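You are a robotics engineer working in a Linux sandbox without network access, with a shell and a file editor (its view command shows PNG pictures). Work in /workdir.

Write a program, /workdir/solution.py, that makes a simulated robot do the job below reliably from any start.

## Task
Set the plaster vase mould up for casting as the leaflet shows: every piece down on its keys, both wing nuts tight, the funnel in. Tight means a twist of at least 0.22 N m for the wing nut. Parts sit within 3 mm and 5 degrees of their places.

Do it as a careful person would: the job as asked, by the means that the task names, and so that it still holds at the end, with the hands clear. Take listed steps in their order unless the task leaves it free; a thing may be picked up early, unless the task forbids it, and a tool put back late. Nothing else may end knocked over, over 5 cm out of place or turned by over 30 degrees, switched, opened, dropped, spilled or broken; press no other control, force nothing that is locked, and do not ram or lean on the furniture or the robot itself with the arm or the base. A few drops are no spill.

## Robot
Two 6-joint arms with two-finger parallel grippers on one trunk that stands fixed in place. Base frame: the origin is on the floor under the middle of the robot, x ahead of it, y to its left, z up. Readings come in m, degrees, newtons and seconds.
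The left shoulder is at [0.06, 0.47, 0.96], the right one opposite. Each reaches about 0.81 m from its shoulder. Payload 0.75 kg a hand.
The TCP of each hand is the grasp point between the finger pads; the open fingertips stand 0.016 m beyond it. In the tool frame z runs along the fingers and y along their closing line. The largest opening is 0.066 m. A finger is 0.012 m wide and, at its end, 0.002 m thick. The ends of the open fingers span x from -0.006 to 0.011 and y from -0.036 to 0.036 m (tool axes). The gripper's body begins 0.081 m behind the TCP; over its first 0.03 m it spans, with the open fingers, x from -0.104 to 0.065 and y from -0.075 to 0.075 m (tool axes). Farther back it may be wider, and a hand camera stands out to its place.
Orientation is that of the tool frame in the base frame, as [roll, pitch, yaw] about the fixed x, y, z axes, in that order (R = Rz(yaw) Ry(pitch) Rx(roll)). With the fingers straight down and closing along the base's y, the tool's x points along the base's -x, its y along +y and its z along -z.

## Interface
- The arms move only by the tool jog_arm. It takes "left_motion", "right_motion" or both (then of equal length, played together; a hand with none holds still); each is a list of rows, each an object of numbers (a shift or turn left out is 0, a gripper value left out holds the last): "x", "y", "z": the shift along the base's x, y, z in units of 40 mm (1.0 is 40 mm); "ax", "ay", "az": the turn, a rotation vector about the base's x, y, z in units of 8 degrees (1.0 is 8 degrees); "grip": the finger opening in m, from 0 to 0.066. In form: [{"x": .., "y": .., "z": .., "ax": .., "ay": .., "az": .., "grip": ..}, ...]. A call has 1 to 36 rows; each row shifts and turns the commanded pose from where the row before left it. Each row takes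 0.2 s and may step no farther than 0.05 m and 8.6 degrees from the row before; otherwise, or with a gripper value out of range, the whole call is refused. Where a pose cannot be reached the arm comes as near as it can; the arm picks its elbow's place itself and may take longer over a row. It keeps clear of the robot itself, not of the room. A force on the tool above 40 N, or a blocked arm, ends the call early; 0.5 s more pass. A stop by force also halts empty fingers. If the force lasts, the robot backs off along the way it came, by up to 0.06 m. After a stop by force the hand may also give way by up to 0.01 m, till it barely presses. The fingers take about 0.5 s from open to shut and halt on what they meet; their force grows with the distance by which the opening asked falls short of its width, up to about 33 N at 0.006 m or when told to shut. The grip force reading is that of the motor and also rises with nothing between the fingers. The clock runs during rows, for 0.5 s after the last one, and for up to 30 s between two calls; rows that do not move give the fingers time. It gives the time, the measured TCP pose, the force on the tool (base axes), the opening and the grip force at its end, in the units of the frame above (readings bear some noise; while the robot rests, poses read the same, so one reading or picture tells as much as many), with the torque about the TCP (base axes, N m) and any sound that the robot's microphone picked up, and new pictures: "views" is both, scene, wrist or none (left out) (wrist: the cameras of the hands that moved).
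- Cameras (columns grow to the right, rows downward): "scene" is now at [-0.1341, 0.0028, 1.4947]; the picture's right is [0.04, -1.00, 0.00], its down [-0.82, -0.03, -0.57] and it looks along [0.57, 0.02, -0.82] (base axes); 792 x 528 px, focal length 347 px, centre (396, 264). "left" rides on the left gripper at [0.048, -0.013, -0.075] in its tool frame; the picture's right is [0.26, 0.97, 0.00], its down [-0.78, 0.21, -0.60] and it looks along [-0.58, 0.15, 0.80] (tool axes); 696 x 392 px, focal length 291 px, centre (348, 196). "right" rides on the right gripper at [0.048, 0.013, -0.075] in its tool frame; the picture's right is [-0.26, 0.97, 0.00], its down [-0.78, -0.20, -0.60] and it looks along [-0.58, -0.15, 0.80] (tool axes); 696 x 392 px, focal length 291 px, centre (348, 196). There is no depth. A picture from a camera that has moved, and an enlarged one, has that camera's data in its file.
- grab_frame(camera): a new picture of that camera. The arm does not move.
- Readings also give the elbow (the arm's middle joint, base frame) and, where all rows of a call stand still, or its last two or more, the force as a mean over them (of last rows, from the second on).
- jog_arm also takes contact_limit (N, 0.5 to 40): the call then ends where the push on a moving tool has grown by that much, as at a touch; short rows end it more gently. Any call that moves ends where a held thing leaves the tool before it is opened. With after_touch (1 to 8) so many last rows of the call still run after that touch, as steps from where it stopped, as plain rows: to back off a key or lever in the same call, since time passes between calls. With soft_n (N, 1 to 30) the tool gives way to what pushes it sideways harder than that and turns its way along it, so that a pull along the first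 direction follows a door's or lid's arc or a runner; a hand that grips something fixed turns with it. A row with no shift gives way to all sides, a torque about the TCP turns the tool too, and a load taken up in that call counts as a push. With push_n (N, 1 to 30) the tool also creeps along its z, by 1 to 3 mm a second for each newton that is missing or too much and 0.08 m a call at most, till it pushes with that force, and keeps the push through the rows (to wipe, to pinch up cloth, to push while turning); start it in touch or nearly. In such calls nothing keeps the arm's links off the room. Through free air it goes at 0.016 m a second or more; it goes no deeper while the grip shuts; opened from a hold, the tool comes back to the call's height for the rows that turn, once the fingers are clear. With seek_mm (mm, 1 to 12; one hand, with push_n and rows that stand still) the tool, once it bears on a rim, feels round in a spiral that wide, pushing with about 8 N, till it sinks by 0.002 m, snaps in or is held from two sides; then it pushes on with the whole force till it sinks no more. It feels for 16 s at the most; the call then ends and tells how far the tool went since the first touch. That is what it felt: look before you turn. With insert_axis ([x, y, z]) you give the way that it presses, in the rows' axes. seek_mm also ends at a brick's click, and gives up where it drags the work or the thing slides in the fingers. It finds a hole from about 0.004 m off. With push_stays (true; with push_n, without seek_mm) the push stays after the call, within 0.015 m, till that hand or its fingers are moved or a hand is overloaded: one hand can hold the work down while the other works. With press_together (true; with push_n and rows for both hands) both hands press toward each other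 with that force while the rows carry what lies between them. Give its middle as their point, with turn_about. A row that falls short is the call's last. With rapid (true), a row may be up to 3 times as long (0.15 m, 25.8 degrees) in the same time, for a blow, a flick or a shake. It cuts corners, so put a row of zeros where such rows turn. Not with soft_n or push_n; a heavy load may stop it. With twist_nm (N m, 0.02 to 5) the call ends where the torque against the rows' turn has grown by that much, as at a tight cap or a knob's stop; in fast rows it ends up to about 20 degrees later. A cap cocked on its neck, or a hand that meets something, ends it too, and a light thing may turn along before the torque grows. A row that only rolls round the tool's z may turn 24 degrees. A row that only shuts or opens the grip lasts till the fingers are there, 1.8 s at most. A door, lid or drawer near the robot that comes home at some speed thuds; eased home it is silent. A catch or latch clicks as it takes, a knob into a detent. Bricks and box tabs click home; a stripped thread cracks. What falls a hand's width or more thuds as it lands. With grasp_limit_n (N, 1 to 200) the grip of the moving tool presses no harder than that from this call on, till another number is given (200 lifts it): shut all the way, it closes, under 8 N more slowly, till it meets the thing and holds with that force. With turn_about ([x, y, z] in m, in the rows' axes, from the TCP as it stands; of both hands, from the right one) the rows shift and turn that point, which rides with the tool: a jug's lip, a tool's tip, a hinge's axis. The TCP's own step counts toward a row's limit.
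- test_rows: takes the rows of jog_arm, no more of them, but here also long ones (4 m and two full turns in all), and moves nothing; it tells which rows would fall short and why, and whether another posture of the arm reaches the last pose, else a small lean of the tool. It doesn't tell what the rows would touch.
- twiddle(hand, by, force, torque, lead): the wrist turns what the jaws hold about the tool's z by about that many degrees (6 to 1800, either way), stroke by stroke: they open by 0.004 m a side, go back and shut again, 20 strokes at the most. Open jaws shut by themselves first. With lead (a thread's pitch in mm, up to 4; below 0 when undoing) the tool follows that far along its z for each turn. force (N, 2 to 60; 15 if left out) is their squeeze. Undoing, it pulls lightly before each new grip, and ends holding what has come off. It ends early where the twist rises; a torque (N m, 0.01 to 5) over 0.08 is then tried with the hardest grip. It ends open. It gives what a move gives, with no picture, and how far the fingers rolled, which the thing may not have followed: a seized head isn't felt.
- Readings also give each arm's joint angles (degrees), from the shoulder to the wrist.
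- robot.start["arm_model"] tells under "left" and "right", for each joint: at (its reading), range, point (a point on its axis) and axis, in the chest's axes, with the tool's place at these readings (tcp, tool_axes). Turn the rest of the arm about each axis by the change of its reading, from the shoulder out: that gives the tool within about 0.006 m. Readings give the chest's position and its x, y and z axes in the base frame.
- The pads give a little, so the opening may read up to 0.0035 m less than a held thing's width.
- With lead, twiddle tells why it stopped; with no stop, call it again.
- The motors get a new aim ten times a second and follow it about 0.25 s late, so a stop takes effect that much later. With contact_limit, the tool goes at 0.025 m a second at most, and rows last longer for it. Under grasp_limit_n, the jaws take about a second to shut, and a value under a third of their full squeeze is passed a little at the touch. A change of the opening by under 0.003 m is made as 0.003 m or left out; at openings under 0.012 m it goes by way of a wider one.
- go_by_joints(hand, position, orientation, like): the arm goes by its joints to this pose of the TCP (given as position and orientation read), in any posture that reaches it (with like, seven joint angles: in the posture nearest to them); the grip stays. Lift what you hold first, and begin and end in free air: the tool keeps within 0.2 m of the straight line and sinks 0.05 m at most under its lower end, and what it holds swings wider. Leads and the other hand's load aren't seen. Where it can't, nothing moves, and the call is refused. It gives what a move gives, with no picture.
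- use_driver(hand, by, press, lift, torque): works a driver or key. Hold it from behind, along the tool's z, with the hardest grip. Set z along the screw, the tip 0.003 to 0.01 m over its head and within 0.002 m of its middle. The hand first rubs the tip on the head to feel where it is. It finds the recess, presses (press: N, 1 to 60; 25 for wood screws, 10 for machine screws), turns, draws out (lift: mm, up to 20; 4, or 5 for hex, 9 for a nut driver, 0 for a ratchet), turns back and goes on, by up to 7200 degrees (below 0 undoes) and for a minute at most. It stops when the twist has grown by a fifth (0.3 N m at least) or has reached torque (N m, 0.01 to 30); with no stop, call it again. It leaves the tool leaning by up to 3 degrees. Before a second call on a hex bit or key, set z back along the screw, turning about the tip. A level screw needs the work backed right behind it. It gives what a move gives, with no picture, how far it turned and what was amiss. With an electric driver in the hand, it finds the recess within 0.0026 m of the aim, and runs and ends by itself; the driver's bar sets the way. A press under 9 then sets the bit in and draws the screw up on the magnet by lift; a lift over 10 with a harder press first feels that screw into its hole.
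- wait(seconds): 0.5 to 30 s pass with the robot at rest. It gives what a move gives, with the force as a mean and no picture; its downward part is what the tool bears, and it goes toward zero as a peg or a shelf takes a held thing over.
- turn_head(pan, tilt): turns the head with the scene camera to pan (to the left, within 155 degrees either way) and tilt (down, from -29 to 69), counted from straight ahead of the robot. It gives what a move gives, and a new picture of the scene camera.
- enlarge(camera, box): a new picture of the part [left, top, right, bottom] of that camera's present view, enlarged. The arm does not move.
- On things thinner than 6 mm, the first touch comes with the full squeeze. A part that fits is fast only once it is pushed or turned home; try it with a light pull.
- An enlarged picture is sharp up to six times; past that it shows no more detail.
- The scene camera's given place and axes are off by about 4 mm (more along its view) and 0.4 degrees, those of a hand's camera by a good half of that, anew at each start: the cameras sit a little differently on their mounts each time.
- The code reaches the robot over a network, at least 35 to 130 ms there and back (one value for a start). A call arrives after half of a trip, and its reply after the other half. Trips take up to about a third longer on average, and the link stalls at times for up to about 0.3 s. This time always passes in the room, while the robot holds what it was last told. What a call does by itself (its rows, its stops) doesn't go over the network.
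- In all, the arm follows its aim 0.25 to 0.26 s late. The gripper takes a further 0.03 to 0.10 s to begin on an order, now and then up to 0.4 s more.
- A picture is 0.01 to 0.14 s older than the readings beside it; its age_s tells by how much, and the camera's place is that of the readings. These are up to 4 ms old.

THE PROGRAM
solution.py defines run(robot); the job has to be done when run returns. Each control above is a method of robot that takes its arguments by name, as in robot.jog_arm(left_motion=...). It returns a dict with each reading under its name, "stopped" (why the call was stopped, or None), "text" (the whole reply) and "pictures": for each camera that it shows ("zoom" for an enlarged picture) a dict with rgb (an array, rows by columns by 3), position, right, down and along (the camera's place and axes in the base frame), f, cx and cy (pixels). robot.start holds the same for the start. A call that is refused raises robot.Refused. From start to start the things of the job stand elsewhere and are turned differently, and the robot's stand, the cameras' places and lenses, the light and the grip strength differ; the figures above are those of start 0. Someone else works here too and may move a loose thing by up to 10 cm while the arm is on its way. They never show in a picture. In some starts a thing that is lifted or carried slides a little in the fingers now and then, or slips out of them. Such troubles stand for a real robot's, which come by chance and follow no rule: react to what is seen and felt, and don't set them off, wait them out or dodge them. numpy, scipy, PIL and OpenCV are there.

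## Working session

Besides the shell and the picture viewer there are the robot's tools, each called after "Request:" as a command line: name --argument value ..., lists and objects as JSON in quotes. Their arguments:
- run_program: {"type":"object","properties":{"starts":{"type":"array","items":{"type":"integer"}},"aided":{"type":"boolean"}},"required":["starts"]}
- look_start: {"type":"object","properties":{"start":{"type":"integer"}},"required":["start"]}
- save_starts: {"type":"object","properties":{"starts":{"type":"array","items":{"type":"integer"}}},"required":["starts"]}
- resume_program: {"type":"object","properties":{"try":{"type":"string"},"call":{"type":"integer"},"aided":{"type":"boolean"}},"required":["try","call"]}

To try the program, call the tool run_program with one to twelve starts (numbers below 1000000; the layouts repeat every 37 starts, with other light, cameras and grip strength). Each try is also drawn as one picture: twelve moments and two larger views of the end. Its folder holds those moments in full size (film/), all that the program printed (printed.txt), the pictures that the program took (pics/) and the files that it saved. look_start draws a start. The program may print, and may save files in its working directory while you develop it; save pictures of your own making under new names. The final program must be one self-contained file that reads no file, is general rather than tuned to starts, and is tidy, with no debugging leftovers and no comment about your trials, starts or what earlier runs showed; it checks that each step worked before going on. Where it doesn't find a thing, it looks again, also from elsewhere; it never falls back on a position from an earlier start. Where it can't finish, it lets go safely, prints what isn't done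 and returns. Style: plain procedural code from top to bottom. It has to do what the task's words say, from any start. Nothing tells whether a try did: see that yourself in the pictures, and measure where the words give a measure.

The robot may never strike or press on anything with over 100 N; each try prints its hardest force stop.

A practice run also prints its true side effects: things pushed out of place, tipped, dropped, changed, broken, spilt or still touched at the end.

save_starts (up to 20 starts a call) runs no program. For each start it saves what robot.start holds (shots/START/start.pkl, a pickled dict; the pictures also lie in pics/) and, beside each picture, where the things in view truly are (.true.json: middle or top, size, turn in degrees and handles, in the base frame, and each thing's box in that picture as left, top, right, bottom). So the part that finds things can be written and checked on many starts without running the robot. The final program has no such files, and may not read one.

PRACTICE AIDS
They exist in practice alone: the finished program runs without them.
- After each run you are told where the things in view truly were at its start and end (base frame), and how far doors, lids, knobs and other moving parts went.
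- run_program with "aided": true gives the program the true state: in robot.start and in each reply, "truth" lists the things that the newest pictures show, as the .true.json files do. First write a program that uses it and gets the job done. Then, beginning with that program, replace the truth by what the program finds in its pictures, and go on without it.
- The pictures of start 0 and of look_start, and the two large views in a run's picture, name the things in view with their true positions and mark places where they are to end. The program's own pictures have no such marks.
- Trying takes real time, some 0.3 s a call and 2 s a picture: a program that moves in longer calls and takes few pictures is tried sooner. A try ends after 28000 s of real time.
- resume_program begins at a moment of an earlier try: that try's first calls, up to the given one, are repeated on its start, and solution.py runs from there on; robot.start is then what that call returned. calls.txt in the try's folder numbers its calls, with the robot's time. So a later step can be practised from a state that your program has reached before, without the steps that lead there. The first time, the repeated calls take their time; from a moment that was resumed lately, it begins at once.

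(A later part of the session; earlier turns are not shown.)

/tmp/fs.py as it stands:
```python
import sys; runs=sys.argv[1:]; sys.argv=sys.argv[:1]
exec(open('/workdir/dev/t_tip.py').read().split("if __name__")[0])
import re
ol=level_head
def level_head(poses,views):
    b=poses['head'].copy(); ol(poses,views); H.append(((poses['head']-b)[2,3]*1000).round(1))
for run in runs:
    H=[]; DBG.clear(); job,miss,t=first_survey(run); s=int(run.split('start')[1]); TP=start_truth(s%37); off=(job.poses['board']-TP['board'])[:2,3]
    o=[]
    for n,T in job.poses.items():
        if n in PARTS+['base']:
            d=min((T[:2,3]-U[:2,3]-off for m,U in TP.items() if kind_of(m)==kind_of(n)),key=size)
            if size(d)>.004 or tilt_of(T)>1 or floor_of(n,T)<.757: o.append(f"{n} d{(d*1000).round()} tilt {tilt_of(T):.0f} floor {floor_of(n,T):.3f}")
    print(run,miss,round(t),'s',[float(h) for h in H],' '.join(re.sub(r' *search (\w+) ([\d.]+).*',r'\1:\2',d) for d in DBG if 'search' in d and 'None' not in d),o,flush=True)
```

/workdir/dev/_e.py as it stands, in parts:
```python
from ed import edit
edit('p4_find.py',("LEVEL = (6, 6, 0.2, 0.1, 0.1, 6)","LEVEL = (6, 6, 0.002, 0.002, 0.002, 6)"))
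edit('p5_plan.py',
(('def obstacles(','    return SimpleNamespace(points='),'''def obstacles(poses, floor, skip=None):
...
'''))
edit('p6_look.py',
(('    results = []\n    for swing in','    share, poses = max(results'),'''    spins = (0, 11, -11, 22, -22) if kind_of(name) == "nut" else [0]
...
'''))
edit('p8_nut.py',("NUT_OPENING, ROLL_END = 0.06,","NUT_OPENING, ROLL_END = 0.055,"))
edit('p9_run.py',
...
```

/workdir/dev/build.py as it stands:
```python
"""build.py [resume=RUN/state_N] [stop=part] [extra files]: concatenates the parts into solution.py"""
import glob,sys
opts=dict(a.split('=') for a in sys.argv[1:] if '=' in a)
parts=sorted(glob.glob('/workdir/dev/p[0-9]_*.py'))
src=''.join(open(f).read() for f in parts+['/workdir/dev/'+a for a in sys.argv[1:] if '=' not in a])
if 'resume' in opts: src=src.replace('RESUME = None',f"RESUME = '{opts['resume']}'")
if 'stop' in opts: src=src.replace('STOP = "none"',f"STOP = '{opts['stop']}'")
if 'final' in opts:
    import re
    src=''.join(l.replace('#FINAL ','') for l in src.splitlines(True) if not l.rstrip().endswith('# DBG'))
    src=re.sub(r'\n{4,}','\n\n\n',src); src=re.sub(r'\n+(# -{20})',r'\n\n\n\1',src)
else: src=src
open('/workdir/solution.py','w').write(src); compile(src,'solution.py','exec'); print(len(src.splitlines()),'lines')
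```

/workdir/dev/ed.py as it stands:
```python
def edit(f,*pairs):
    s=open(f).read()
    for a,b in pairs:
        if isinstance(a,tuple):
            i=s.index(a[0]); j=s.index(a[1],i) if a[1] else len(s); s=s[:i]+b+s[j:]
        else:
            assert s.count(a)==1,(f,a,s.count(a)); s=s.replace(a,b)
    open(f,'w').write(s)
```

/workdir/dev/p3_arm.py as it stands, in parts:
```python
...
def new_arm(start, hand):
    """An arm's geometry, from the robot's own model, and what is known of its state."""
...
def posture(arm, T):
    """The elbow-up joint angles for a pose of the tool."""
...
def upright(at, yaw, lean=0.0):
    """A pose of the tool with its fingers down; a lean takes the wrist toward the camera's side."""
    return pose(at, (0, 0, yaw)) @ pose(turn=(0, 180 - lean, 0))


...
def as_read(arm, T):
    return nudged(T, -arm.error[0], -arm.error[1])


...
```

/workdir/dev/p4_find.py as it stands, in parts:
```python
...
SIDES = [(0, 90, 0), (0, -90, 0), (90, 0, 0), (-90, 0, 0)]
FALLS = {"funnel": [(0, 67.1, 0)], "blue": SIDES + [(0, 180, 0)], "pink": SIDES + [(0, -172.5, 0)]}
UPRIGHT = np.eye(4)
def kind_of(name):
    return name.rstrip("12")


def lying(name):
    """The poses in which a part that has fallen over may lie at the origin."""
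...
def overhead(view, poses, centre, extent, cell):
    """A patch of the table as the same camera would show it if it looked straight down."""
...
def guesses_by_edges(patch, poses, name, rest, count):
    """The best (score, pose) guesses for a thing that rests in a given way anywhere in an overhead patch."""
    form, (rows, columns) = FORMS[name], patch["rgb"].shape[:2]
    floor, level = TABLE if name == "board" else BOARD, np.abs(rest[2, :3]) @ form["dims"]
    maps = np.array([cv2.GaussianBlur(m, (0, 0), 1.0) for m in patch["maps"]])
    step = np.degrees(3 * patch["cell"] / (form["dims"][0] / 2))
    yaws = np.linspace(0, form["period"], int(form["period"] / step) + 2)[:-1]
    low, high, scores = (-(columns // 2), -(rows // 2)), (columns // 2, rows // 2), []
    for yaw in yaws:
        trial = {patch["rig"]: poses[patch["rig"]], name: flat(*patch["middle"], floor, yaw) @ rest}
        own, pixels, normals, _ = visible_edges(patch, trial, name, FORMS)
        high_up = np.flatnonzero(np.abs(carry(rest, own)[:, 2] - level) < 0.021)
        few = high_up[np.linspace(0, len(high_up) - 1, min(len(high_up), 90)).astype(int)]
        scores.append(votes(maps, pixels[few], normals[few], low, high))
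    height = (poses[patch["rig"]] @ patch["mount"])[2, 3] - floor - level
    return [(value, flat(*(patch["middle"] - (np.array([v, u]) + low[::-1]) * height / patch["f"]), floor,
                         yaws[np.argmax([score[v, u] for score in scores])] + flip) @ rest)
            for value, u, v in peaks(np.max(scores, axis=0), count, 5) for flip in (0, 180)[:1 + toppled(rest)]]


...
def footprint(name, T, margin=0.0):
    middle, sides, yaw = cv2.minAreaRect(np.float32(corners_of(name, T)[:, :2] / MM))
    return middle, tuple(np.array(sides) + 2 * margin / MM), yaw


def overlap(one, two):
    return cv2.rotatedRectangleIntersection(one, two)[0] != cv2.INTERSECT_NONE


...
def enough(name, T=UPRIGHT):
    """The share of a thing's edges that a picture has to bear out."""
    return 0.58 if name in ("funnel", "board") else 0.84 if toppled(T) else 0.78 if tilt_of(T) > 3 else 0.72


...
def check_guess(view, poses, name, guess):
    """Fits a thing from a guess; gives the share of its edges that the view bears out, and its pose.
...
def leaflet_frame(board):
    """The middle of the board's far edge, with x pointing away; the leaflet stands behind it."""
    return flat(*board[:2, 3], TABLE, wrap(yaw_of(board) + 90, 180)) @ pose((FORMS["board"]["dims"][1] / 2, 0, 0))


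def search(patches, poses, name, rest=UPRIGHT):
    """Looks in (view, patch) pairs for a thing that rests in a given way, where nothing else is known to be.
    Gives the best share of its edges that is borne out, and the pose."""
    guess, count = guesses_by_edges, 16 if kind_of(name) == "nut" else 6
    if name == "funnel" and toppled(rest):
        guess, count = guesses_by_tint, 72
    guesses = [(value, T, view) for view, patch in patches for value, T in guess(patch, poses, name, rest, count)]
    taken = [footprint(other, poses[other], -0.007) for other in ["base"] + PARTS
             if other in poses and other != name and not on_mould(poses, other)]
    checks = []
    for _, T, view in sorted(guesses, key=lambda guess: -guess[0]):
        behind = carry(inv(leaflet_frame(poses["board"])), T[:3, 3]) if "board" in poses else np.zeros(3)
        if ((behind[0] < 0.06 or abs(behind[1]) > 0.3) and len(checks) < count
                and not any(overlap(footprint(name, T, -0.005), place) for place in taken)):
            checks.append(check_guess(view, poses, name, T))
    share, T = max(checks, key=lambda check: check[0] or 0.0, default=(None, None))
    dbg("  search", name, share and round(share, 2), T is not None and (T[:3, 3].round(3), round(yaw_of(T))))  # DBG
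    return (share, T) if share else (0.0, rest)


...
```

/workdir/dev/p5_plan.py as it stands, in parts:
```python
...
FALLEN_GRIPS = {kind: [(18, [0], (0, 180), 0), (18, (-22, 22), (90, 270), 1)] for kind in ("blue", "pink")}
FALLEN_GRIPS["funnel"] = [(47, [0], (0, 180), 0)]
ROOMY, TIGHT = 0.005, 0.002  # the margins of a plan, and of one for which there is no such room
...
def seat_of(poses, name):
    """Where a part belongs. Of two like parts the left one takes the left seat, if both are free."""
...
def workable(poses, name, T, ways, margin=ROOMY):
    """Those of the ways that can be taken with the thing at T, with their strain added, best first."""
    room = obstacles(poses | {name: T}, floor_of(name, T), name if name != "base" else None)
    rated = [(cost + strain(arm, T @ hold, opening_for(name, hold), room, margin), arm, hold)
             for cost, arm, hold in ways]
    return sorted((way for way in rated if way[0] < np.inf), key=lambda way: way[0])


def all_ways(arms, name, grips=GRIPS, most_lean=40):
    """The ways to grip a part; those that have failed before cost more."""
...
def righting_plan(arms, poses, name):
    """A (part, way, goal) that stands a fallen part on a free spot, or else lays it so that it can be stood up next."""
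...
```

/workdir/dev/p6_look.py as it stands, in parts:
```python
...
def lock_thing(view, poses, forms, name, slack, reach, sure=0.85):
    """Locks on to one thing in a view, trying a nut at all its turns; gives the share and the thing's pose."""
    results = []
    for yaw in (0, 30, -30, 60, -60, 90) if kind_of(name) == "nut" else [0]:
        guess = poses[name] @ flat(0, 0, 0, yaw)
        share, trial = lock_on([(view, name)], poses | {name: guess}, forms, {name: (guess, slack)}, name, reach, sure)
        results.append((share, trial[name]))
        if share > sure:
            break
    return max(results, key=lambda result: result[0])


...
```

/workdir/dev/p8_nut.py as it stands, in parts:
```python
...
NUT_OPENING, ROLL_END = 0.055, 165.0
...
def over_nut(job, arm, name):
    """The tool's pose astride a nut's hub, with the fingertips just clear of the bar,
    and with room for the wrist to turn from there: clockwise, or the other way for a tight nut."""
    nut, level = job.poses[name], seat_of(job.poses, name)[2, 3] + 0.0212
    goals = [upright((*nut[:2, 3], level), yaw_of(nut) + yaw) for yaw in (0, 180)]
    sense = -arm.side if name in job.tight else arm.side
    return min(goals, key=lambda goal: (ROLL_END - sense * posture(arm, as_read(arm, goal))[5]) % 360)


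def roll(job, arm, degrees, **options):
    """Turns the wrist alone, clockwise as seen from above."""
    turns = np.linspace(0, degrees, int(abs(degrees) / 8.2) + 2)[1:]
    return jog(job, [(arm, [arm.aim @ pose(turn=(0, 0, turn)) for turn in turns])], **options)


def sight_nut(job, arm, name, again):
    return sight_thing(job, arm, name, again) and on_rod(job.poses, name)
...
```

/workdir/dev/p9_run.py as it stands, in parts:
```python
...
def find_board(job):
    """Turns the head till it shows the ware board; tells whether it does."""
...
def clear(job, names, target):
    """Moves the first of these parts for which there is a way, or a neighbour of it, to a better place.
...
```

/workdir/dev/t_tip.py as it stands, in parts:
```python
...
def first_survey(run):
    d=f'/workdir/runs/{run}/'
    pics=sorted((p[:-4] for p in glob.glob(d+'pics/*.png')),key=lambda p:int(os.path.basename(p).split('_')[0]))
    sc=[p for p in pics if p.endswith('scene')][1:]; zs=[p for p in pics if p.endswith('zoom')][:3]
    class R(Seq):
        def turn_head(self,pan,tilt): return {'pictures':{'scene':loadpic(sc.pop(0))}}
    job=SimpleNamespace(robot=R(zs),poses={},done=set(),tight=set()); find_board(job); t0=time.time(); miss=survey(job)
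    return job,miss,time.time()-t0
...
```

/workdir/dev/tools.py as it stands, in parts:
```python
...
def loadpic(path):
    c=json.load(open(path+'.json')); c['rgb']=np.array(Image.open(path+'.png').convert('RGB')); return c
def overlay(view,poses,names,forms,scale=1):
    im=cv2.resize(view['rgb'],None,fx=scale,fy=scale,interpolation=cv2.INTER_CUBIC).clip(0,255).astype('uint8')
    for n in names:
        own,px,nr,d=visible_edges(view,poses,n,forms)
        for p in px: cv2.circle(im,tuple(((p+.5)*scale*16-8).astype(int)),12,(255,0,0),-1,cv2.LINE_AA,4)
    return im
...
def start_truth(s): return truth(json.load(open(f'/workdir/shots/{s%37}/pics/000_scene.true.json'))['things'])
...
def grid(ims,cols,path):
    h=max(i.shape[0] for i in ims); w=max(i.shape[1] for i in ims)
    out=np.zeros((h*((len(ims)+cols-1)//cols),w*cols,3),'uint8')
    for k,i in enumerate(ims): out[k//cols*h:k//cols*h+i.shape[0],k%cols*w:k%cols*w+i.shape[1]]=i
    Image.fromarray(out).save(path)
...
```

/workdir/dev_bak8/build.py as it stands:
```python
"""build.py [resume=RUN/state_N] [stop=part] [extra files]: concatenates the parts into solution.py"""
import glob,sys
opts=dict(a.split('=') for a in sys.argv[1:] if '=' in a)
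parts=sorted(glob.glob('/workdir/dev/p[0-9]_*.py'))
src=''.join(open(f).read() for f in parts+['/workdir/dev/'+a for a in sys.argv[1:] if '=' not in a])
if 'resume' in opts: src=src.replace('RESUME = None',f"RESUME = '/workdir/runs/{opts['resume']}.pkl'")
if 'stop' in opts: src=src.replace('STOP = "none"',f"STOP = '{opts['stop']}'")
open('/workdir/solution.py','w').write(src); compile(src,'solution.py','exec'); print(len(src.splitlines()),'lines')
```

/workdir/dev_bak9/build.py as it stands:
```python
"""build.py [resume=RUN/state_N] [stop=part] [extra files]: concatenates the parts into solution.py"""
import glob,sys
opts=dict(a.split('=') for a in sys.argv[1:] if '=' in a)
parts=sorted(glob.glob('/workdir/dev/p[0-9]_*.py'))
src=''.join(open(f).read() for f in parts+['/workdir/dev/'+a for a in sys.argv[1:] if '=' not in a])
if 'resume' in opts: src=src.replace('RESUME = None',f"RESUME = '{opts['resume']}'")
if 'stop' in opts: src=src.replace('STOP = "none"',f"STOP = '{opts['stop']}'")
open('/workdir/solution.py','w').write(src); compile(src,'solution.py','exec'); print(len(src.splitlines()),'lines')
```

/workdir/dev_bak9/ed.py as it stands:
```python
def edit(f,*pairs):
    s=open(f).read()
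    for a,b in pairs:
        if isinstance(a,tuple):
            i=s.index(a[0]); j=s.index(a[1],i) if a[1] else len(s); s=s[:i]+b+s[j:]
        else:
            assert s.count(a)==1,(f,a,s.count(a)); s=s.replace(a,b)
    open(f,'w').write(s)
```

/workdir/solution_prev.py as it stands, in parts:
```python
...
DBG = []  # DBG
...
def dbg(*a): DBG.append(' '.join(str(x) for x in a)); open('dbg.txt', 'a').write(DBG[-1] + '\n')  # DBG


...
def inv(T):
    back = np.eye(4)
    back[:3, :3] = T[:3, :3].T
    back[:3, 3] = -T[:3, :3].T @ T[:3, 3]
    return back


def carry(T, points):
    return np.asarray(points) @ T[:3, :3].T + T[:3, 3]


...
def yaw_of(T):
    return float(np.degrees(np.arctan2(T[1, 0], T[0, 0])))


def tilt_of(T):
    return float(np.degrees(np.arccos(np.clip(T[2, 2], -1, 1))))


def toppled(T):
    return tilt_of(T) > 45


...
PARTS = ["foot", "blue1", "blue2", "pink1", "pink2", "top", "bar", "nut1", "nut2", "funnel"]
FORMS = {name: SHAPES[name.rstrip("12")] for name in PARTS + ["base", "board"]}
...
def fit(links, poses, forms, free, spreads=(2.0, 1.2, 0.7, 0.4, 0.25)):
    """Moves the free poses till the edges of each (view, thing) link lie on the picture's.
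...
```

```bash
cd /workdir/dev; cat t_plan.py; cat t_mock.py
```

```text
import os; os.environ['OMP_NUM_THREADS']='1'; os.environ['OPENBLAS_NUM_THREADS']='1'
exec(open('/workdir/dev/tools.py').read())
def desc(way):
    c,arm,h=way; return f"{arm.name[0]}{c:.0f}"
def layout(s):
    """0..23: the real ones; above: mixed at random from them"""
    if s<24: return start_truth(s)
    rng=np.random.default_rng(s); L=[start_truth(k) for k in range(24)]; rel=lambda k,n:inv(L[k]['board'])@L[k][n]
    B=flat(rng.uniform(.42,.55),rng.uniform(-.08,.135),TABLE,-90+rng.normal()*.7); P={'board':B}
    for n in PARTS[1:5]: P[n]=B@rel(0,n)
    for n in ['base','foot','bar','top','funnel','nut1','nut2']:
        while True:
            T=B@rel(rng.integers(24),n); j=.02 if n=='base' else .035
            if n!='base' or rng.random()<.3: T=nudged(T,np.r_[rng.normal(size=2)*j,0],(0,0,rng.normal()*(40 if n in('base','bar') else 90)))
            T[2,3]=BOARD
            if not over_board(B,T[:3,3],0):
                r={'nut':.011,'funnel':.009}.get(kind_of(n))
                if not r or over_board(B,T[:3,3],-r) or not over_board(B,T[:3,3],-.025): continue
                T[2,3]=TABLE
                if any(over_board(B,p) and p[2]<BOARD for p in carry(T,FORMS[n]['skin'])): continue
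            if min(size(T[:2,3]-(.06,y)) for y in(.47,-.47))<(.7 if n!='top' else .66) and not any(overlap(footprint(n,T,.01),footprint(o,P[o])) for o in P if o!='board') and not overlap(footprint(n,T),ring_place(P)): break
        P[n]=T
    return P
def simulate(s,P):
    st=pickle.load(open(f'/workdir/shots/{s%24}/start.pkl','rb')); arms=[new_arm(st,h) for h in('left','right')]
    P0=dict(P); log=[]; t0=time.time(); ok=True; job=SimpleNamespace(arms=arms,poses=P,done=set(),tight=set(),target=None,reply={'time_s':0},turned={},line_ups=0,jams=0,idle={}); rng=np.random.default_rng(s)
    g=globals(); n=[0]
    def pick(job,arm,name,hold): arm.held,arm.hold=name,hold; log.append(f'{name}.{arm.name[0]}'); return True
    def put_down(job,arm,goal): P[arm.held]=nudged(goal,np.r_[rng.normal(size=2)*.0015,0]); arm.held=None; log[-1]='F:'+log[-1]; n[0]+=1; return True
    def put_on(job,arm,seat): log[-1]+=f'{np.degrees(np.arccos(-arm.hold[2,2])):.0f}'; job.done.add(arm.held); return True
    def release(job,arm): arm.held=None
    def slide_base(job,ways,goal): P['base']=nudged(goal,np.r_[rng.normal(size=2)*.003,0],(0,0,rng.normal()*2)); log.append(f'S{goal[:2,3].round(2)}{yaw_of(goal):.0f}'); return True
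    def draw_in(job,arm,name,hold): w=(arm.shoulder-P[name][:3,3])*(1,1,0); P[name]=nudged(P[name],w*(1-.57/size(w))); log.append(f'D:{name}{np.degrees(np.arccos(-hold[2,2])):.0f}'); return True
    g.update(draw_in=draw_in,pick=pick,put_down=put_down,put_on=put_on,release=release,slide_base=slide_base); P1=None
    for it in range(26):
        left=[p for p in PARTS if p not in job.done]
        if job.done and P1 is None: P1=dict(P)
        if not left: break
        if not next_move(job,left[0]): log.append('STUCK '+left[0]); break
    ok=not left; log+=['TIGHT']*sum('TIGHT' in d for d in DBG); DBG.clear(); pickle.dump(P,open(f'/tmp/plan{s}.pkl','wb'))
    print(s,'ok' if ok else 'FAIL',round(time.time()-t0),'s',n[0],'ferries',' '.join(log),flush=True)
    return plan_view(P0,str(s),[(n+'*',T) for n,T in (P1 or P).items() if not near(T,P0[n],.001)]),ok
if __name__=='__main__':
    ss=[int(a) for a in sys.argv[1:]] or range(12)
    grid([simulate(s,layout(s))[0] for s in ss],3,f'/tmp/plans{ss[0]}.png')
"""t_mock.py N..: runs the whole program on an ideal arm with stubbed sight, to catch exceptions, limits and collisions"""
__name__='x'; exec(open('/workdir/dev/t_plan.py').read())
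import tempfile; os.chdir(tempfile.mkdtemp())
PLAY=PLAY*0
class Refused(Exception): pass
class Mock:
    Refused=Refused
    def __init__(self,s):
        self.start=pickle.load(open(f'/workdir/shots/{s%12}/start.pkl','rb')); self.r={k:v for k,v in self.start.items() if k!='pictures'}
        self.arms={h:new_arm(self.start,h) for h in('left','right')}; self.cmd={h:read_pose(self.start,h) for h in self.arms}
        self.q={h:np.array(self.start[h+'_joint angles'])[JOINTS] for h in self.arms}; self.t=0; self.bad=[]; self.twist=0
    def put(self,h):
        a=self.arms[h]; q=self.q[h]=solve_joints(a,self.cmd[h],self.q[h],False); T=forward(a,q)[0]
        if size(gap(T,self.cmd[h])[0])>.002 or np.any(q<a.limits[:,0]) or np.any(q>a.limits[:,1]): self.bad.append((STEP[0],h,q.round().tolist()))
        q=q-SAG; T=forward(a,q)[0]; job=JOB[0]
        self.n=getattr(self,'n',0)+1
        if job and 'base' in job.poses and self.n%4==0:
            arm=job.arms[h=='right']; c=min(clearance(arm,nudged(T,*arm.error),gripper(arm.width),obstacles({k:v for k,v in job.poses.items()},BOARD-.012,arm.held or TARGET[0] if TARGET[0]!='base' else None)))
            if c<0 and TARGET[0]!='base': self.bad.append((STEP[0],h,'hit',round(c*1000)))
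        self.r[h+'_position']=T[:3,3].tolist(); self.r[h+'_orientation']=Rotation.from_matrix(T[:3,:3]).as_euler('xyz',degrees=True).tolist(); self.r[h+'_joint angles']=np.insert(q,2,0).tolist()
    def jog_arm(self,views=None,left_motion=None,right_motion=None,**o):
        for h,rows in(('left',left_motion),('right',right_motion)):
            for row in rows or []:
                d=np.array([row[k] for k in 'xyz'])*.04; t=np.array([row['a'+k] for k in 'xyz'])*8
                assert size(d)<=.05 and size(t)<=8.6 and len(rows)<=36
                self.cmd[h]=nudged(self.cmd[h],d,t); self.put(h)
                if 'grip' in row: assert 0<=row['grip']<=.066; self.r[h+'_width']=row['grip'] or WIDTH[0]
            self.t+=.2*len(rows or [])
            self.r[h+'_moment']=[0,0,.5 if STIFF[0] else .04]
        self.t+=.5; return self.r|{'stopped':None,'text':'','time_s':round(self.t)}
    def go_by_joints(self,hand,position,orientation):
        self.cmd[hand]=read_pose({'a_position':position,'a_orientation':orientation},'a'); self.put(hand); return self.r|{'stopped':None,'text':'','time_s':round(self.t)}
JOB=[None]; WIDTH=[0]; TARGET=[None]; STIFF=[0]; STEP=['']
def find_board(job): job.poses.update(LAY); JOB[0]=job; return True
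def survey(job): TARGET[0]=None; return []
def find_mount(job,arm): arm.mount=arm.told_mount
def checkpoint(job,tag): STEP[0]=tag[:12]
def sight_thing(job,arm,name,again): return True
def sight_load(job,arm,anchors,again): return True
_reach=reach_for
def reach_for(job,arm,name,hold,hover): WIDTH[0]=.007 if name=='base' else width_at(name,hold); TARGET[0]=name; return _reach(job,arm,name,hold,hover)
_work=work_nut
def work_nut(job,name): WIDTH[0]=.018; TARGET[0]=name; STIFF[0]=name in job.done; return _work(job,name)
if os.environ.get("X"): exec(open("/workdir/dev/"+os.environ["X"]).read())
def lower_to(job,arm,T,anchors): glide(job,arm,T@arm.hold,.004); return 0.
_put=put_on
def put_on(job,arm,seat):
    if arm.held=='nut1': job.poses['top']=nudged(job.poses['top'],(.0015,0,0))
    return _put(job,arm,seat)
STOP0=STOP
for s in map(int,sys.argv[1:]):
    STOP=STOP0; LAY=layout(s); JOB[0]=None; m=Mock(s); DBG.clear(); t0=time.time(); print('==',s); run(m)
    print(round(time.time()-t0),'s',[d[:75] if not d.startswith('TOPPLE ') else d[:12] for d in DBG if d[0] not in ' C' and (os.environ.get('X') or not d.startswith(('SEAT','FERRY')))]); seen={}
    for b in m.bad: seen.setdefault(b[:2]+(b[2]=='hit',),[]).append(b[2:])
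    for k,v in seen.items(): print('  BAD',k,len(v),min(v,key=lambda x:x[-1]) if k[2] else v[len(v)//2])
```

```bash
cd /workdir; rm -rf dev_bak10; cp -r dev dev_bak10; cd dev; python3 - <<'E'
from ed import edit
edit('p8_nut.py',
(('''    and with room for the wrist to turn from there''','def roll('),
'''    and with room for the wrist to turn from there: clockwise, or the other way for a tight nut.
    Of the two ways round, it keeps the one that the hand is in already, if that will do."""
    nut, level = job.poses[name], seat_of(job.poses, name)[2, 3] + 0.0212
    sense = -arm.side if name in job.tight else arm.side

    def lost_room(goal):
        start = sense * posture(arm, as_read(arm, goal))[5]
        kept = abs(start - sense * arm.angles[5]) < 45 and -30 < start < ROLL_END + 6
        return 0.0 if kept else (ROLL_END - start) % 360

    return min((upright((*nut[:2, 3], level), yaw_of(nut) + yaw) for yaw in (0, 180)), key=lost_room)


'''))
edit('p4_find.py',
('''"pink": SIDES + [(0, -172.5, 0)]}''','''"pink": SIDES + [(0, -172.5, 0)],
         "nut": [(90, 0, 0), (128.3, 0, 0)]}'''),
('''    yaws = np.linspace(0, form["period"], int(form["period"] / step) + 2)[:-1]
''','''    period = 360 if toppled(rest) else form["period"]
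    yaws = np.linspace(0, period, int(period / step) + 2)[:-1]
'''))
edit('p5_plan.py',
('''FALLEN_GRIPS["funnel"] = [(47, [0], (0, 180), 0)]''','''FALLEN_GRIPS |= {"funnel": [(47, [0], (0, 180), 0)], "nut": [(14, [0], (90, 270), 0)]}'''))
edit('p6_look.py',
('''trying a nut at all its turns''','''trying an upright nut at all its turns'''),
('''(0, 30, -30, 60, -60, 90) if kind_of(name) == "nut" else [0]''','''(0, 30, -30, 60, -60, 90) if kind_of(name) == "nut" and not toppled(poses[name]) else [0]'''))
E
python3 -c "
import pickle;s=pickle.load(open('/workdir/shots/0/start.pkl','rb'));print(s['arm_model']['left']['range'])"
time python3 /tmp/fs.py 032_start30
```

```text
[[-175.0, 175.0], [-104.0, 70.0], [0.0, 0.0], [2.0, 178.0], [-175.0, 175.0], [-105.0, 126.0], [-175.0, 175.0]]
032_start30 [] 16 s [-3.9] board:0.77 base:0.78 foot:0.94 blue1:0.97 blue2:0.96 pink1:0.98 pink2:0.95 top:0.99 funnel:0.76 bar:0.97 nut1:0.93 nut2:0.53 nut2:0.65 nut2:0.94 ['nut2 d[ 6. -2.] tilt 128 floor 0.750']
real	0m17.018s
user	0m16.168s
sys	0m0.788s
```

View /workdir/runs/032_start30/film.png

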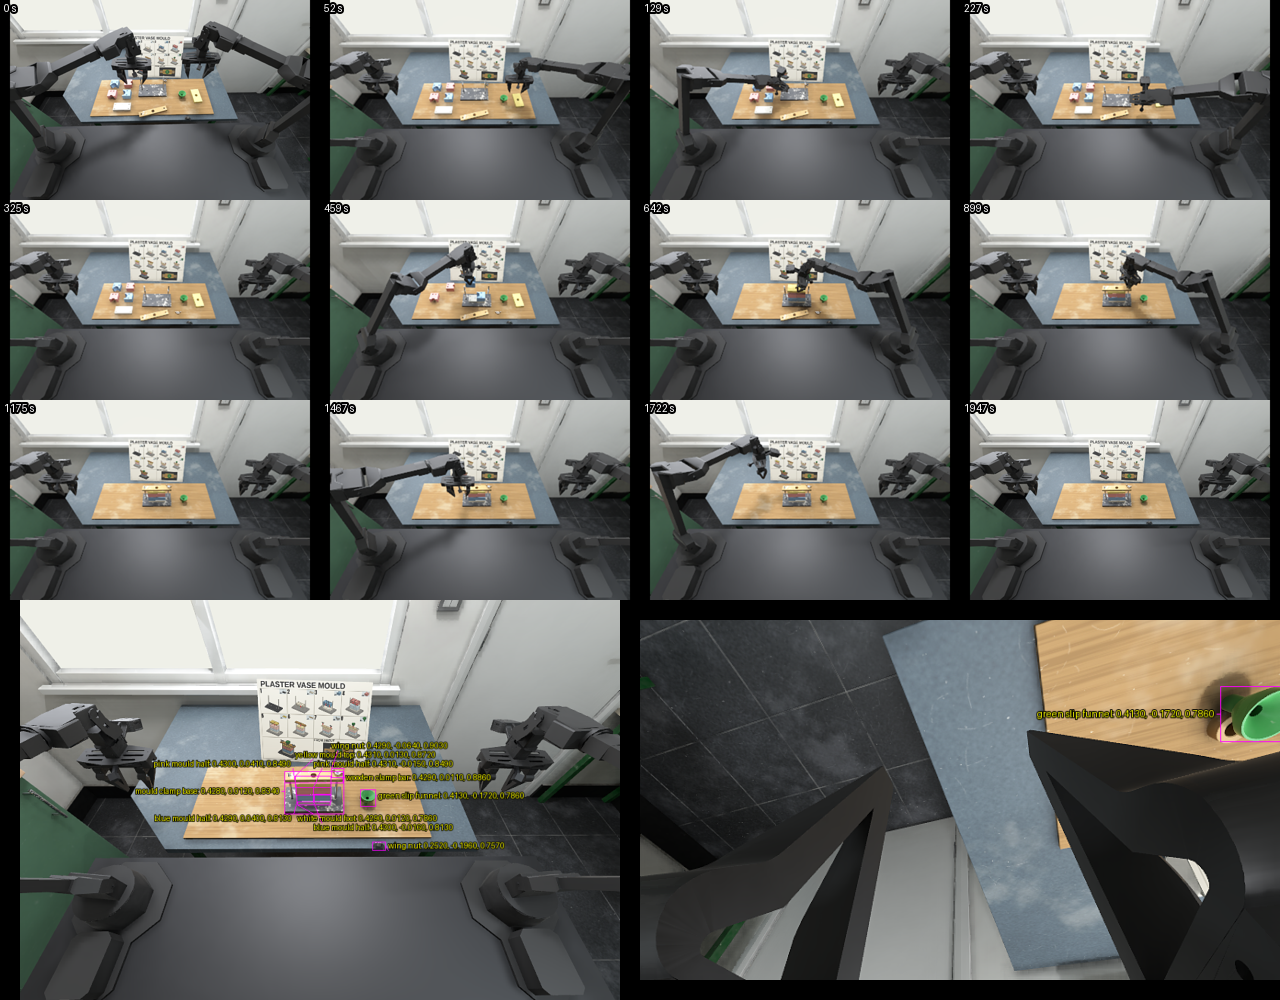

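```bash
cd /workdir/dev; cat > /tmp/fp.py <<'E'
import sys; runs=sys.argv[1:]; sys.argv=sys.argv[:1]
exec(open('/workdir/dev/t_tip.py').read().split("if __name__")[0])
keep={}
_fm=find_missing
def find_missing(poses,missing,looks): keep['looks']=looks; return _fm(poses,missing,looks)
FORMS['nut3']=FORMS['nut1']
_k=kind_of
def kind_of(n): return n.rstrip('123')
for run in runs:
    job,miss,t=first_survey(run); poses=job.poses
    patches=[(v,overhead(v,poses,m,(.5,.5),.001)) for v,m in keep['looks']]
    o=[]
    for rest in [UPRIGHT]+lying('nut3'):
        sh,T=search(patches,poses,'nut3',rest); o.append(f"{sh:.2f}@{T[:2,3].round(2)}")
    own=[]
    for n in ('nut1','nut2'):
        if n in poses:
            P={k:v for k,v in poses.items() if k!=n}
            own.append([round(search(patches,P,n,rest)[0],2) for rest in [UPRIGHT]+lying(n)])
    print(run,miss,o,own,[n for n in poses if n in PARTS and toppled(poses[n])],flush=True)
E
R=$(cd ../runs; ls -d 032_start* 027_start*)
(python3 /tmp/fp.py $(echo $R | cut -d' ' -f1-11) > /tmp/fp1.txt 2>&1; python3 /tmp/fp.py $(echo $R | cut -d' ' -f18-22) >> /tmp/fp1.txt 2>&1) &
time python3 /tmp/real.py 032_start30; python3 /tmp/fp.py $(echo $R | cut -d' ' -f12-17) > /tmp/fp2.txt 2>&1; wait; cat /tmp/fp1.txt /tmp/fp2.txt
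```

```text
30 ok 53 s 2 ferries F:nut1.r F:nut2.r S[0.43 0.02]90 foot.l10 blue1.l10 blue2.l0 pink1.l10 pink2.l0 top.r20 bar.l10 nut1.r40 nut2.r40 funnel.r20
027_start12 [] ['0.54@[ 0.71 -0.01]', '0.64@[ 0.69 -0.  ]', '0.74@[0.65 0.04]'] [[0.96, 0.64, 0.74], [0.95, 0.64, 0.74]] []
027_start13 [] ['0.65@[0.68 0.08]', '0.61@[ 0.66 -0.12]', '0.80@[ 0.67 -0.1 ]'] [[0.94, 0.61, 0.8], [0.89, 0.61, 0.8]] []
027_start14 [] ['0.56@[ 0.54 -0.22]', '0.51@[0.45 0.12]', '0.80@[ 0.7 -0.1]'] [[0.95, 0.71, 0.8], [0.93, 0.8, 0.8]] []
027_start15 [] ['0.57@[ 0.47 -0.13]', '0.59@[0.68 0.01]', '0.74@[0.68 0.01]'] [[0.94, 0.68, 0.74], [0.92, 0.59, 0.74]] []
027_start16 [] ['0.92@[ 0.27 -0.05]', '0.60@[ 0.62 -0.04]', '0.78@[ 0.65 -0.04]'] [[0.96, 0.67, 0.78], [0.92, 0.6, 0.78]] []
027_start17 [] ['0.61@[ 0.46 -0.2 ]', '0.57@[0.59 0.1 ]', '0.70@[ 0.43 -0.31]'] [[0.95, 0.58, 0.7], [0.94, 0.57, 0.7]] []
027_start18 [] ['0.53@[ 0.41 -0.16]', '0.68@[ 0.6  -0.04]', '0.85@[0.48 0.23]'] [[0.96, 0.68, 0.85], [0.94, 0.68, 0.85]] []
027_start19 [] ['0.60@[ 0.47 -0.15]', '0.59@[0.6  0.32]', '0.74@[ 0.67 -0.04]'] [[0.96, 0.59, 0.74], [0.94, 0.59, 0.74]] []
027_start20 [] ['0.67@[ 0.46 -0.11]', '0.68@[ 0.71 -0.16]', '0.70@[ 0.68 -0.  ]'] [[0.96, 0.63, 0.7], [0.93, 0.5, 0.7]] []
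027_start21 [] ['0.65@[ 0.49 -0.07]', '0.62@[ 0.7 -0.1]', '0.79@[0.68 0.05]'] [[0.95, 0.73, 0.79], [0.96, 0.62, 0.79]] []
027_start22 [] ['0.59@[ 0.47 -0.15]', '0.57@[0.61 0.31]', '0.70@[0.68 0.13]'] [[0.95, 0.57, 0.7], [0.87, 0.57, 0.7]] []
032_start29 [] ['0.65@[ 0.43 -0.15]', '0.57@[ 0.46 -0.16]', '0.79@[ 0.63 -0.05]'] [[0.96, 0.64, 0.79], [0.92, 0.59, 0.79]] []
032_start30 [] ['0.56@[0.67 0.11]', '0.57@[0.57 0.3 ]', '0.80@[ 0.63 -0.06]'] [[0.96, 0.7, 0.81], [0.67, 0.57, 0.8]] ['nut2']
032_start31 [] ['0.65@[ 0.48 -0.12]', '0.41@[0.49 0.24]', '0.72@[0.65 0.26]'] [[0.96, 0.58, 0.72], [0.92, 0.44, 0.72]] []
032_start32 [] ['0.71@[ 0.42 -0.15]', '0.64@[ 0.61 -0.02]', '0.83@[0.49 0.24]'] [[0.93, 0.69, 0.83], [0.93, 0.64, 0.83]] []
032_start33 [] ['0.61@[ 0.48 -0.19]', '0.60@[ 0.66 -0.06]', '0.70@[0.64 0.11]'] [[0.95, 0.66, 0.7], [0.93, 0.65, 0.7]] []
027_start23 [] ['0.54@[ 0.49 -0.27]', '0.52@[0.53 0.2 ]', '0.74@[ 0.69 -0.19]'] [[0.95, 0.52, 0.74], [0.93, 0.64, 0.74]] []
032_start24 ['bar'] ['0.66@[0.6  0.22]', '0.58@[0.53 0.24]', '0.65@[0.54 0.24]'] [[0.97, 0.58, 0.65], [0.94, 0.58, 0.65]] []
032_start25 [] ['0.62@[ 0.49 -0.22]', '0.56@[ 0.58 -0.13]', '0.81@[ 0.68 -0.11]'] [[0.97, 0.69, 0.81], [0.92, 0.58, 0.81]] []
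032_start26 [] ['0.79@[ 0.56 -0.33]', '0.56@[ 0.58 -0.16]', '0.80@[ 0.68 -0.11]'] [[0.95, 0.56, 0.8], [0.92, 0.65, 0.8]] []
032_start27 [] ['0.64@[0.67 0.05]', '0.59@[0.34 0.17]', '0.79@[ 0.65 -0.13]'] [[0.95, 0.63, 0.79], [0.94, 0.59, 0.79]] []
032_start28 [] ['0.77@[0.6  0.14]', '0.71@[ 0.6  -0.04]', '0.66@[ 0.54 -0.05]'] [[0.95, 0.71, 0.66], [0.91, 0.71, 0.66]] []
real	1m9.462s
user	1m7.937s
sys	0m0.792s
```

```bash
cd /workdir/dev; python3 - <<'E'
from ed import edit
edit('p4_find.py',
('''    return 0.58 if name in ("funnel", "board") else 0.84 if toppled(T) else 0.78 if tilt_of(T) > 3 else 0.72
''','''    if name in ("funnel", "board"):
        return 0.58
    return (0.88 if kind_of(name) == "nut" else 0.84) if toppled(T) else 0.78 if tilt_of(T) > 3 else 0.72
'''),
(('''    checks = []
    for _, T, view in sorted(guesses''','''    dbg("  search"'''),
'''
    def vacant(T):
        behind = carry(inv(leaflet_frame(poses["board"])), T[:3, 3]) if "board" in poses else np.zeros(3)
        return ((behind[0] < 0.06 or abs(behind[1]) > 0.3)
                and not any(overlap(footprint(name, T, -0.005), place) for place in taken))

    best = [(view, T) for _, T, view in sorted(guesses, key=lambda guess: -guess[0]) if vacant(T)][:count]
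    checks = [check_guess(view, poses, name, T) for view, T in best]
    share, T = max((check for check in checks if check[0] and vacant(check[1])), key=lambda check: check[0],
                   default=(0.0, rest))
'''),
('''    return (share, T) if share else (0.0, rest)
''','''    return share, T
'''))
E
cat > /tmp/r30.py <<'E'
import sys; sys.argv=sys.argv[:1]
exec(open('/workdir/dev/t_tip.py').read().split("if __name__")[0])
job,miss,t=first_survey('032_start30'); P={k:v for k,v in job.poses.items() if k!='head'}; pickle.dump(P,open('/tmp/P30.pkl','wb'))
st=pickle.load(open('/workdir/shots/30/start.pkl','rb')); arms=[new_arm(st,h) for h in('left','right')]
def d(T): return f"{T[:3,3].round(3)} tilt {tilt_of(T):.0f} yaw {yaw_of(T):.0f}"
def lean(T): return f"lean {np.degrees(np.arccos(-T[2,2])):.0f} dir {T[:2,2].round(2)} cam {T[2,0]:.2f}"
for k in range(2):
    ways=workable(P,'nut2',P['nut2'],all_ways(arms,'nut2',FALLEN_GRIPS,180))
    print([(round(c,1),a.name,lean(P['nut2']@h)) for c,a,h in ways])
    t0=time.time(); plan=righting_plan(arms,P,'nut2'); print(round(time.time()-t0),'s')
    _,(c,arm,h),goal=plan
    print(d(P['nut2']),'->',d(goal),c,arm.name,lean(P['nut2']@h),lean(goal@h),posture(arm,P['nut2']@h).round(),posture(arm,goal@h).round())
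    P['nut2']=goal
    if not toppled(goal): break
E
python3 /tmp/r30.py & python3 /tmp/fp.py 027_start16; wait
```

```text
[(np.float64(39.9), 'right', 'lean 8 dir [ 0.14 -0.04] cam 0.14'), (np.float64(42.6), 'right', 'lean 2 dir [-0.03  0.01] cam -0.03'), (np.float64(44.6), 'right', 'lean 2 dir [-0.03  0.01] cam 0.03'), (np.float64(49.5), 'right', 'lean 12 dir [-0.2   0.05] cam 0.20'), (np.float64(49.7), 'right', 'lean 12 dir [-0.2   0.05] cam -0.20'), (np.float64(57.6), 'right', 'lean 22 dir [-0.36  0.09] cam 0.37'), (np.float64(57.9), 'right', 'lean 22 dir [-0.36  0.09] cam -0.37'), (np.float64(66.4), 'right', 'lean 32 dir [-0.51  0.13] cam 0.53'), (np.float64(66.7), 'right', 'lean 32 dir [-0.51  0.13] cam -0.53'), (np.float64(76.5), 'right', 'lean 42 dir [-0.64  0.17] cam -0.67')]
2 s
[ 0.265 -0.19   0.768] tilt 128 yaw -105 -> [ 0.53  -0.311  0.769] tilt 90 yaw 0 41.42065574932931 right lean 8 dir [ 0.14 -0.04] cam 0.14 lean 30 dir [ 0.  -0.5] cam -0.50 [ 61.  21. 124. -15.  33. -92.] [ 28.  51.  69. -27.  77. 128.]
[(np.float64(4.5), 'right', 'lean 50 dir [-0.    0.77] cam -0.77'), (np.float64(6.3), 'right', 'lean 40 dir [-0.    0.64] cam 0.64'), (np.float64(6.7), 'right', 'lean 40 dir [-0.    0.64] cam -0.64'), (np.float64(9.0), 'right', 'lean 30 dir [-0.   0.5] cam 0.50'), (np.float64(9.3), 'right', 'lean 30 dir [-0.   0.5] cam -0.50'), (np.float64(12.3), 'right', 'lean 20 dir [-0.    0.34] cam 0.34'), (np.float64(12.4), 'right', 'lean 20 dir [-0.    0.34] cam -0.34'), (np.float64(16.1), 'right', 'lean 10 dir [-0.    0.17] cam -0.17'), (np.float64(16.2), 'right', 'lean 10 dir [-0.    0.17] cam 0.17'), (np.float64(20.3), 'right', 'lean 0 dir [0. 0.] cam -0.00'), (np.float64(20.5), 'right', 'lean 0 dir [0. 0.] cam 0.00'), (np.float64(25.0), 'right', 'lean 10 dir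 [ 0.   -0.17] cam 0.17'), (np.float64(25.4), 'right', 'lean 10 dir [ 0.   -0.17] cam -0.17'), (np.float64(30.7), 'right', 'lean 20 dir [ 0.   -0.34] cam -0.34'), (np.float64(30.7), 'right', 'lean 20 dir [ 0.   -0.34] cam 0.34'), (np.float64(37.5), 'right', 'lean 30 dir [ 0.  -0.5] cam -0.50'), (np.float64(38.1), 'right', 'lean 30 dir [ 0.  -0.5] cam 0.50'), (np.float64(45.5), 'right', 'lean 40 dir [ 0.   -0.64] cam -0.64')]
1 s
[ 0.53  -0.311  0.769] tilt 90 yaw 0 -> [ 0.55  -0.321  0.76 ] tilt 0 yaw -180 4.572351267486982 right lean 50 dir [-0.    0.77] cam -0.77 lean 40 dir [-0.    0.64] cam 0.64 [  -2.   47.   88.   58.   64. -129.] [ 1. 46. 83. 48. 61. 63.]
027_start16 [] ['0.57@[ 0.44 -0.17]', '0.60@[ 0.62 -0.04]', '0.78@[ 0.65 -0.04]'] [[0.96, 0.67, 0.78], [0.92, 0.6, 0.78]] []
```

```bash
cd /workdir/dev; cat > x_30.py <<'E'
def layout(s): return pickle.load(open('/tmp/P30.pkl','rb'))
E
(X=x_30.py python3 t_mock.py 30 > /tmp/m30.txt 2>&1) & python3 /tmp/fs.py 032_start24 032_start30 027_start22 027_start12; wait; cat /tmp/m30.txt; python3 build.py
```

```text
032_start24 ['bar'] 9 s [0.2] board:0.81 base:0.9 foot:0.91 blue1:0.96 blue2:0.94 pink1:0.95 pink2:0.93 top:0.99 funnel:0.75 bar:0.59 nut1:0.97 nut2:0.94 bar:0.61 ['base d[36.  1.] tilt 0 floor 0.760', 'foot d[37.  2.] tilt 0 floor 0.760', 'blue1 d[37.  1.] tilt 0 floor 0.760', 'blue2 d[38.  1.] tilt 0 floor 0.760', 'pink1 d[37.  1.] tilt 0 floor 0.760', 'pink2 d[37.  1.] tilt 0 floor 0.760', 'top d[33.  1.] tilt 0 floor 0.760', 'funnel d[35.  1.] tilt 0 floor 0.760', 'nut1 d[36. -0.] tilt 0 floor 0.760', 'nut2 d[35.  0.] tilt 0 floor 0.760']
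032_start30 [] 15 s [-3.9] board:0.77 base:0.78 foot:0.94 blue1:0.97 blue2:0.96 pink1:0.98 pink2:0.95 top:0.99 funnel:0.76 bar:0.97 nut1:0.93 nut2:0.51 nut2:0.65 nut2:0.94 ['nut2 d[ 6. -2.] tilt 128 floor 0.750']
027_start22 [] 15 s [-1.9] board:0.91 base:0.87 foot:0.93 blue1:0.98 blue2:0.97 pink1:0.97 pink2:0.96 top:1.0 funnel:0.81 bar:0.93 nut1:0.95 nut2:0.87 ['nut2 d[1. 2.] tilt 18 floor 0.750']
027_start12 [] 15 s [2.8] board:0.84 base:0.89 foot:0.91 blue1:0.97 blue2:0.96 pink1:0.97 pink2:0.94 top:1.0 funnel:0.77 bar:0.88 nut1:0.96 nut2:0.96 ['nut1 d[-2.  0.] tilt 0 floor 0.750']
== 30
nut2 is tight, with a twist of 0.46 N m.
nut1 is tight, with a twist of 0.46 N m.
The mould is set up.
setbacks 0 rounds 20 t 1030
62 s ['FERRY nut1 right 7.9 [ 0.549 -0.241] [ 0. -0.  1.]  31', 'FERRY nut2 right 41.4 [ 0.53  -0.311] [ 0.  1. -0.]  72', 'SLIDE [0.43 0.02] 90 (array([0.43, 0.02]), 90) 122', 'SEAT foot left 3.3 179', 'SEAT blue1 left 0.4 223', 'SEAT blue2 left 0.7 265', 'SEAT pink1 left 0.9 310', 'SEAT pink2 left 0.7 356', 'SEAT top right 1.0 398', 'SEAT bar left 0.7 438', 'SEAT nut1 right 6.3 479', 'SEAT nut2 right 6.1 669', 'LINE UP left 2.0 [-3. -0.  0.] 865', 'LINE UP left 2.0 [-3.5 -0.   0. ] 891', 'LINE UP left 2.0 [-4. -0.  0.] 918', 'SEAT funnel right 1.0 991']
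2189 lines
```

```bash
cd /workdir/dev; cat > /tmp/b24.py <<'E'
import sys; sys.argv=sys.argv[:1]
exec(open('/workdir/dev/t_tip.py').read().split("if __name__")[0])
ims=[]
for d in sorted(glob.glob('/workdir/runs/032_start*')+glob.glob('/workdir/runs/027_start*')+glob.glob('/workdir/runs/029_start*')):
    run=os.path.basename(d)
    pics=sorted((p[:-4] for p in glob.glob(d+'/pics/*scene.png')),key=lambda p:int(os.path.basename(p).split('_')[0]))[1:]
    class R:
        def turn_head(self,pan,tilt): return {'pictures':{'scene':loadpic(pics.pop(0))}}
    job=SimpleNamespace(robot=R(),poses={}); DBG.clear(); find_board(job); s=int(run.split('start')[1]); TP=start_truth(s)
    print(run,DBG[-1].split()[2],((job.poses['board']-TP['board'])[:2,3]*1000).round(),round(yaw_of(job.poses['board'])-yaw_of(TP['board']),1),TP['board'][:2,3])
    if s==24:
        ims=[overlay(job.whole,job.poses,['board'],FORMS,2)[200:800,300:1300],overlay(job.whole,job.poses|{'board':TP['board']},['board'],FORMS,2)[200:800,300:1300]]
grid(ims,1,'/tmp/a.png')
E
python3 /tmp/b24.py
```

```text
027_start12 0.84 [-6.  3.] -0.8 [0.476 0.117]
027_start13 0.99 [-6.  8.] -0.1 [ 0.486 -0.023]
027_start14 0.81 [10.  5.] -0.2 [ 0.54 -0.02]
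027_start15 0.82 [ 3. -5.] -0.3 [0.481 0.075]
027_start16 0.86 [ 7. -1.] 0.2 [0.44 0.03]
027_start17 0.92 [-7. -0.] 0.1 [0.476 0.   ]
027_start18 0.87 [-7. -1.] 0.2 [0.424 0.045]
027_start19 0.95 [-5. -5.] 0.4 [0.483 0.059]
027_start20 0.92 [12. -6.] 0.3 [0.483 0.066]
027_start21 0.8 [ 4. -1.] -0.2 [0.49 0.13]
027_start22 0.91 [-4. -9.] 0.1 [0.487 0.052]
027_start23 0.84 [-4. -5.] 0.3 [ 0.49 -0.07]
029_start49 0.86 [ 3. -0.] -0.4 [0.476 0.117]
029_start51 0.88 [ 5. -3.] -0.1 [ 0.54 -0.02]
029_start52 0.91 [-7.  3.] -0.8 [0.481 0.075]
029_start53 0.92 [-2.  0.] 0.3 [0.44 0.03]
029_start58 0.84 [-1.  6.] -0.0 [0.49 0.13]
029_start59 0.98 [ 7. -2.] -0.5 [0.487 0.052]
029_start60 0.89 [ 1. -5.] -0.3 [ 0.49 -0.07]
032_start24 0.81 [-38. -11.] -0.6 [0.49 0.08]
032_start25 0.92 [ 8. -1.] 0.0 [ 0.49 -0.02]
032_start26 0.96 [-1. -7.] 0.1 [ 0.484 -0.018]
032_start27 0.87 [4. 2.] 0.2 [ 0.49 -0.02]
032_start28 0.96 [1. 1.] -0.1 [0.479 0.081]
032_start29 0.89 [5. 2.] 0.0 [0.431 0.044]
032_start30 0.77 [11.  7.] 0.1 [0.44 0.03]
032_start31 0.81 [-1.  0.] -0.3 [0.49 0.08]
032_start32 0.87 [-4.  1.] -0.4 [0.433 0.048]
032_start33 0.97 [10. -5.] -0.3 [0.481 0.01 ]
```

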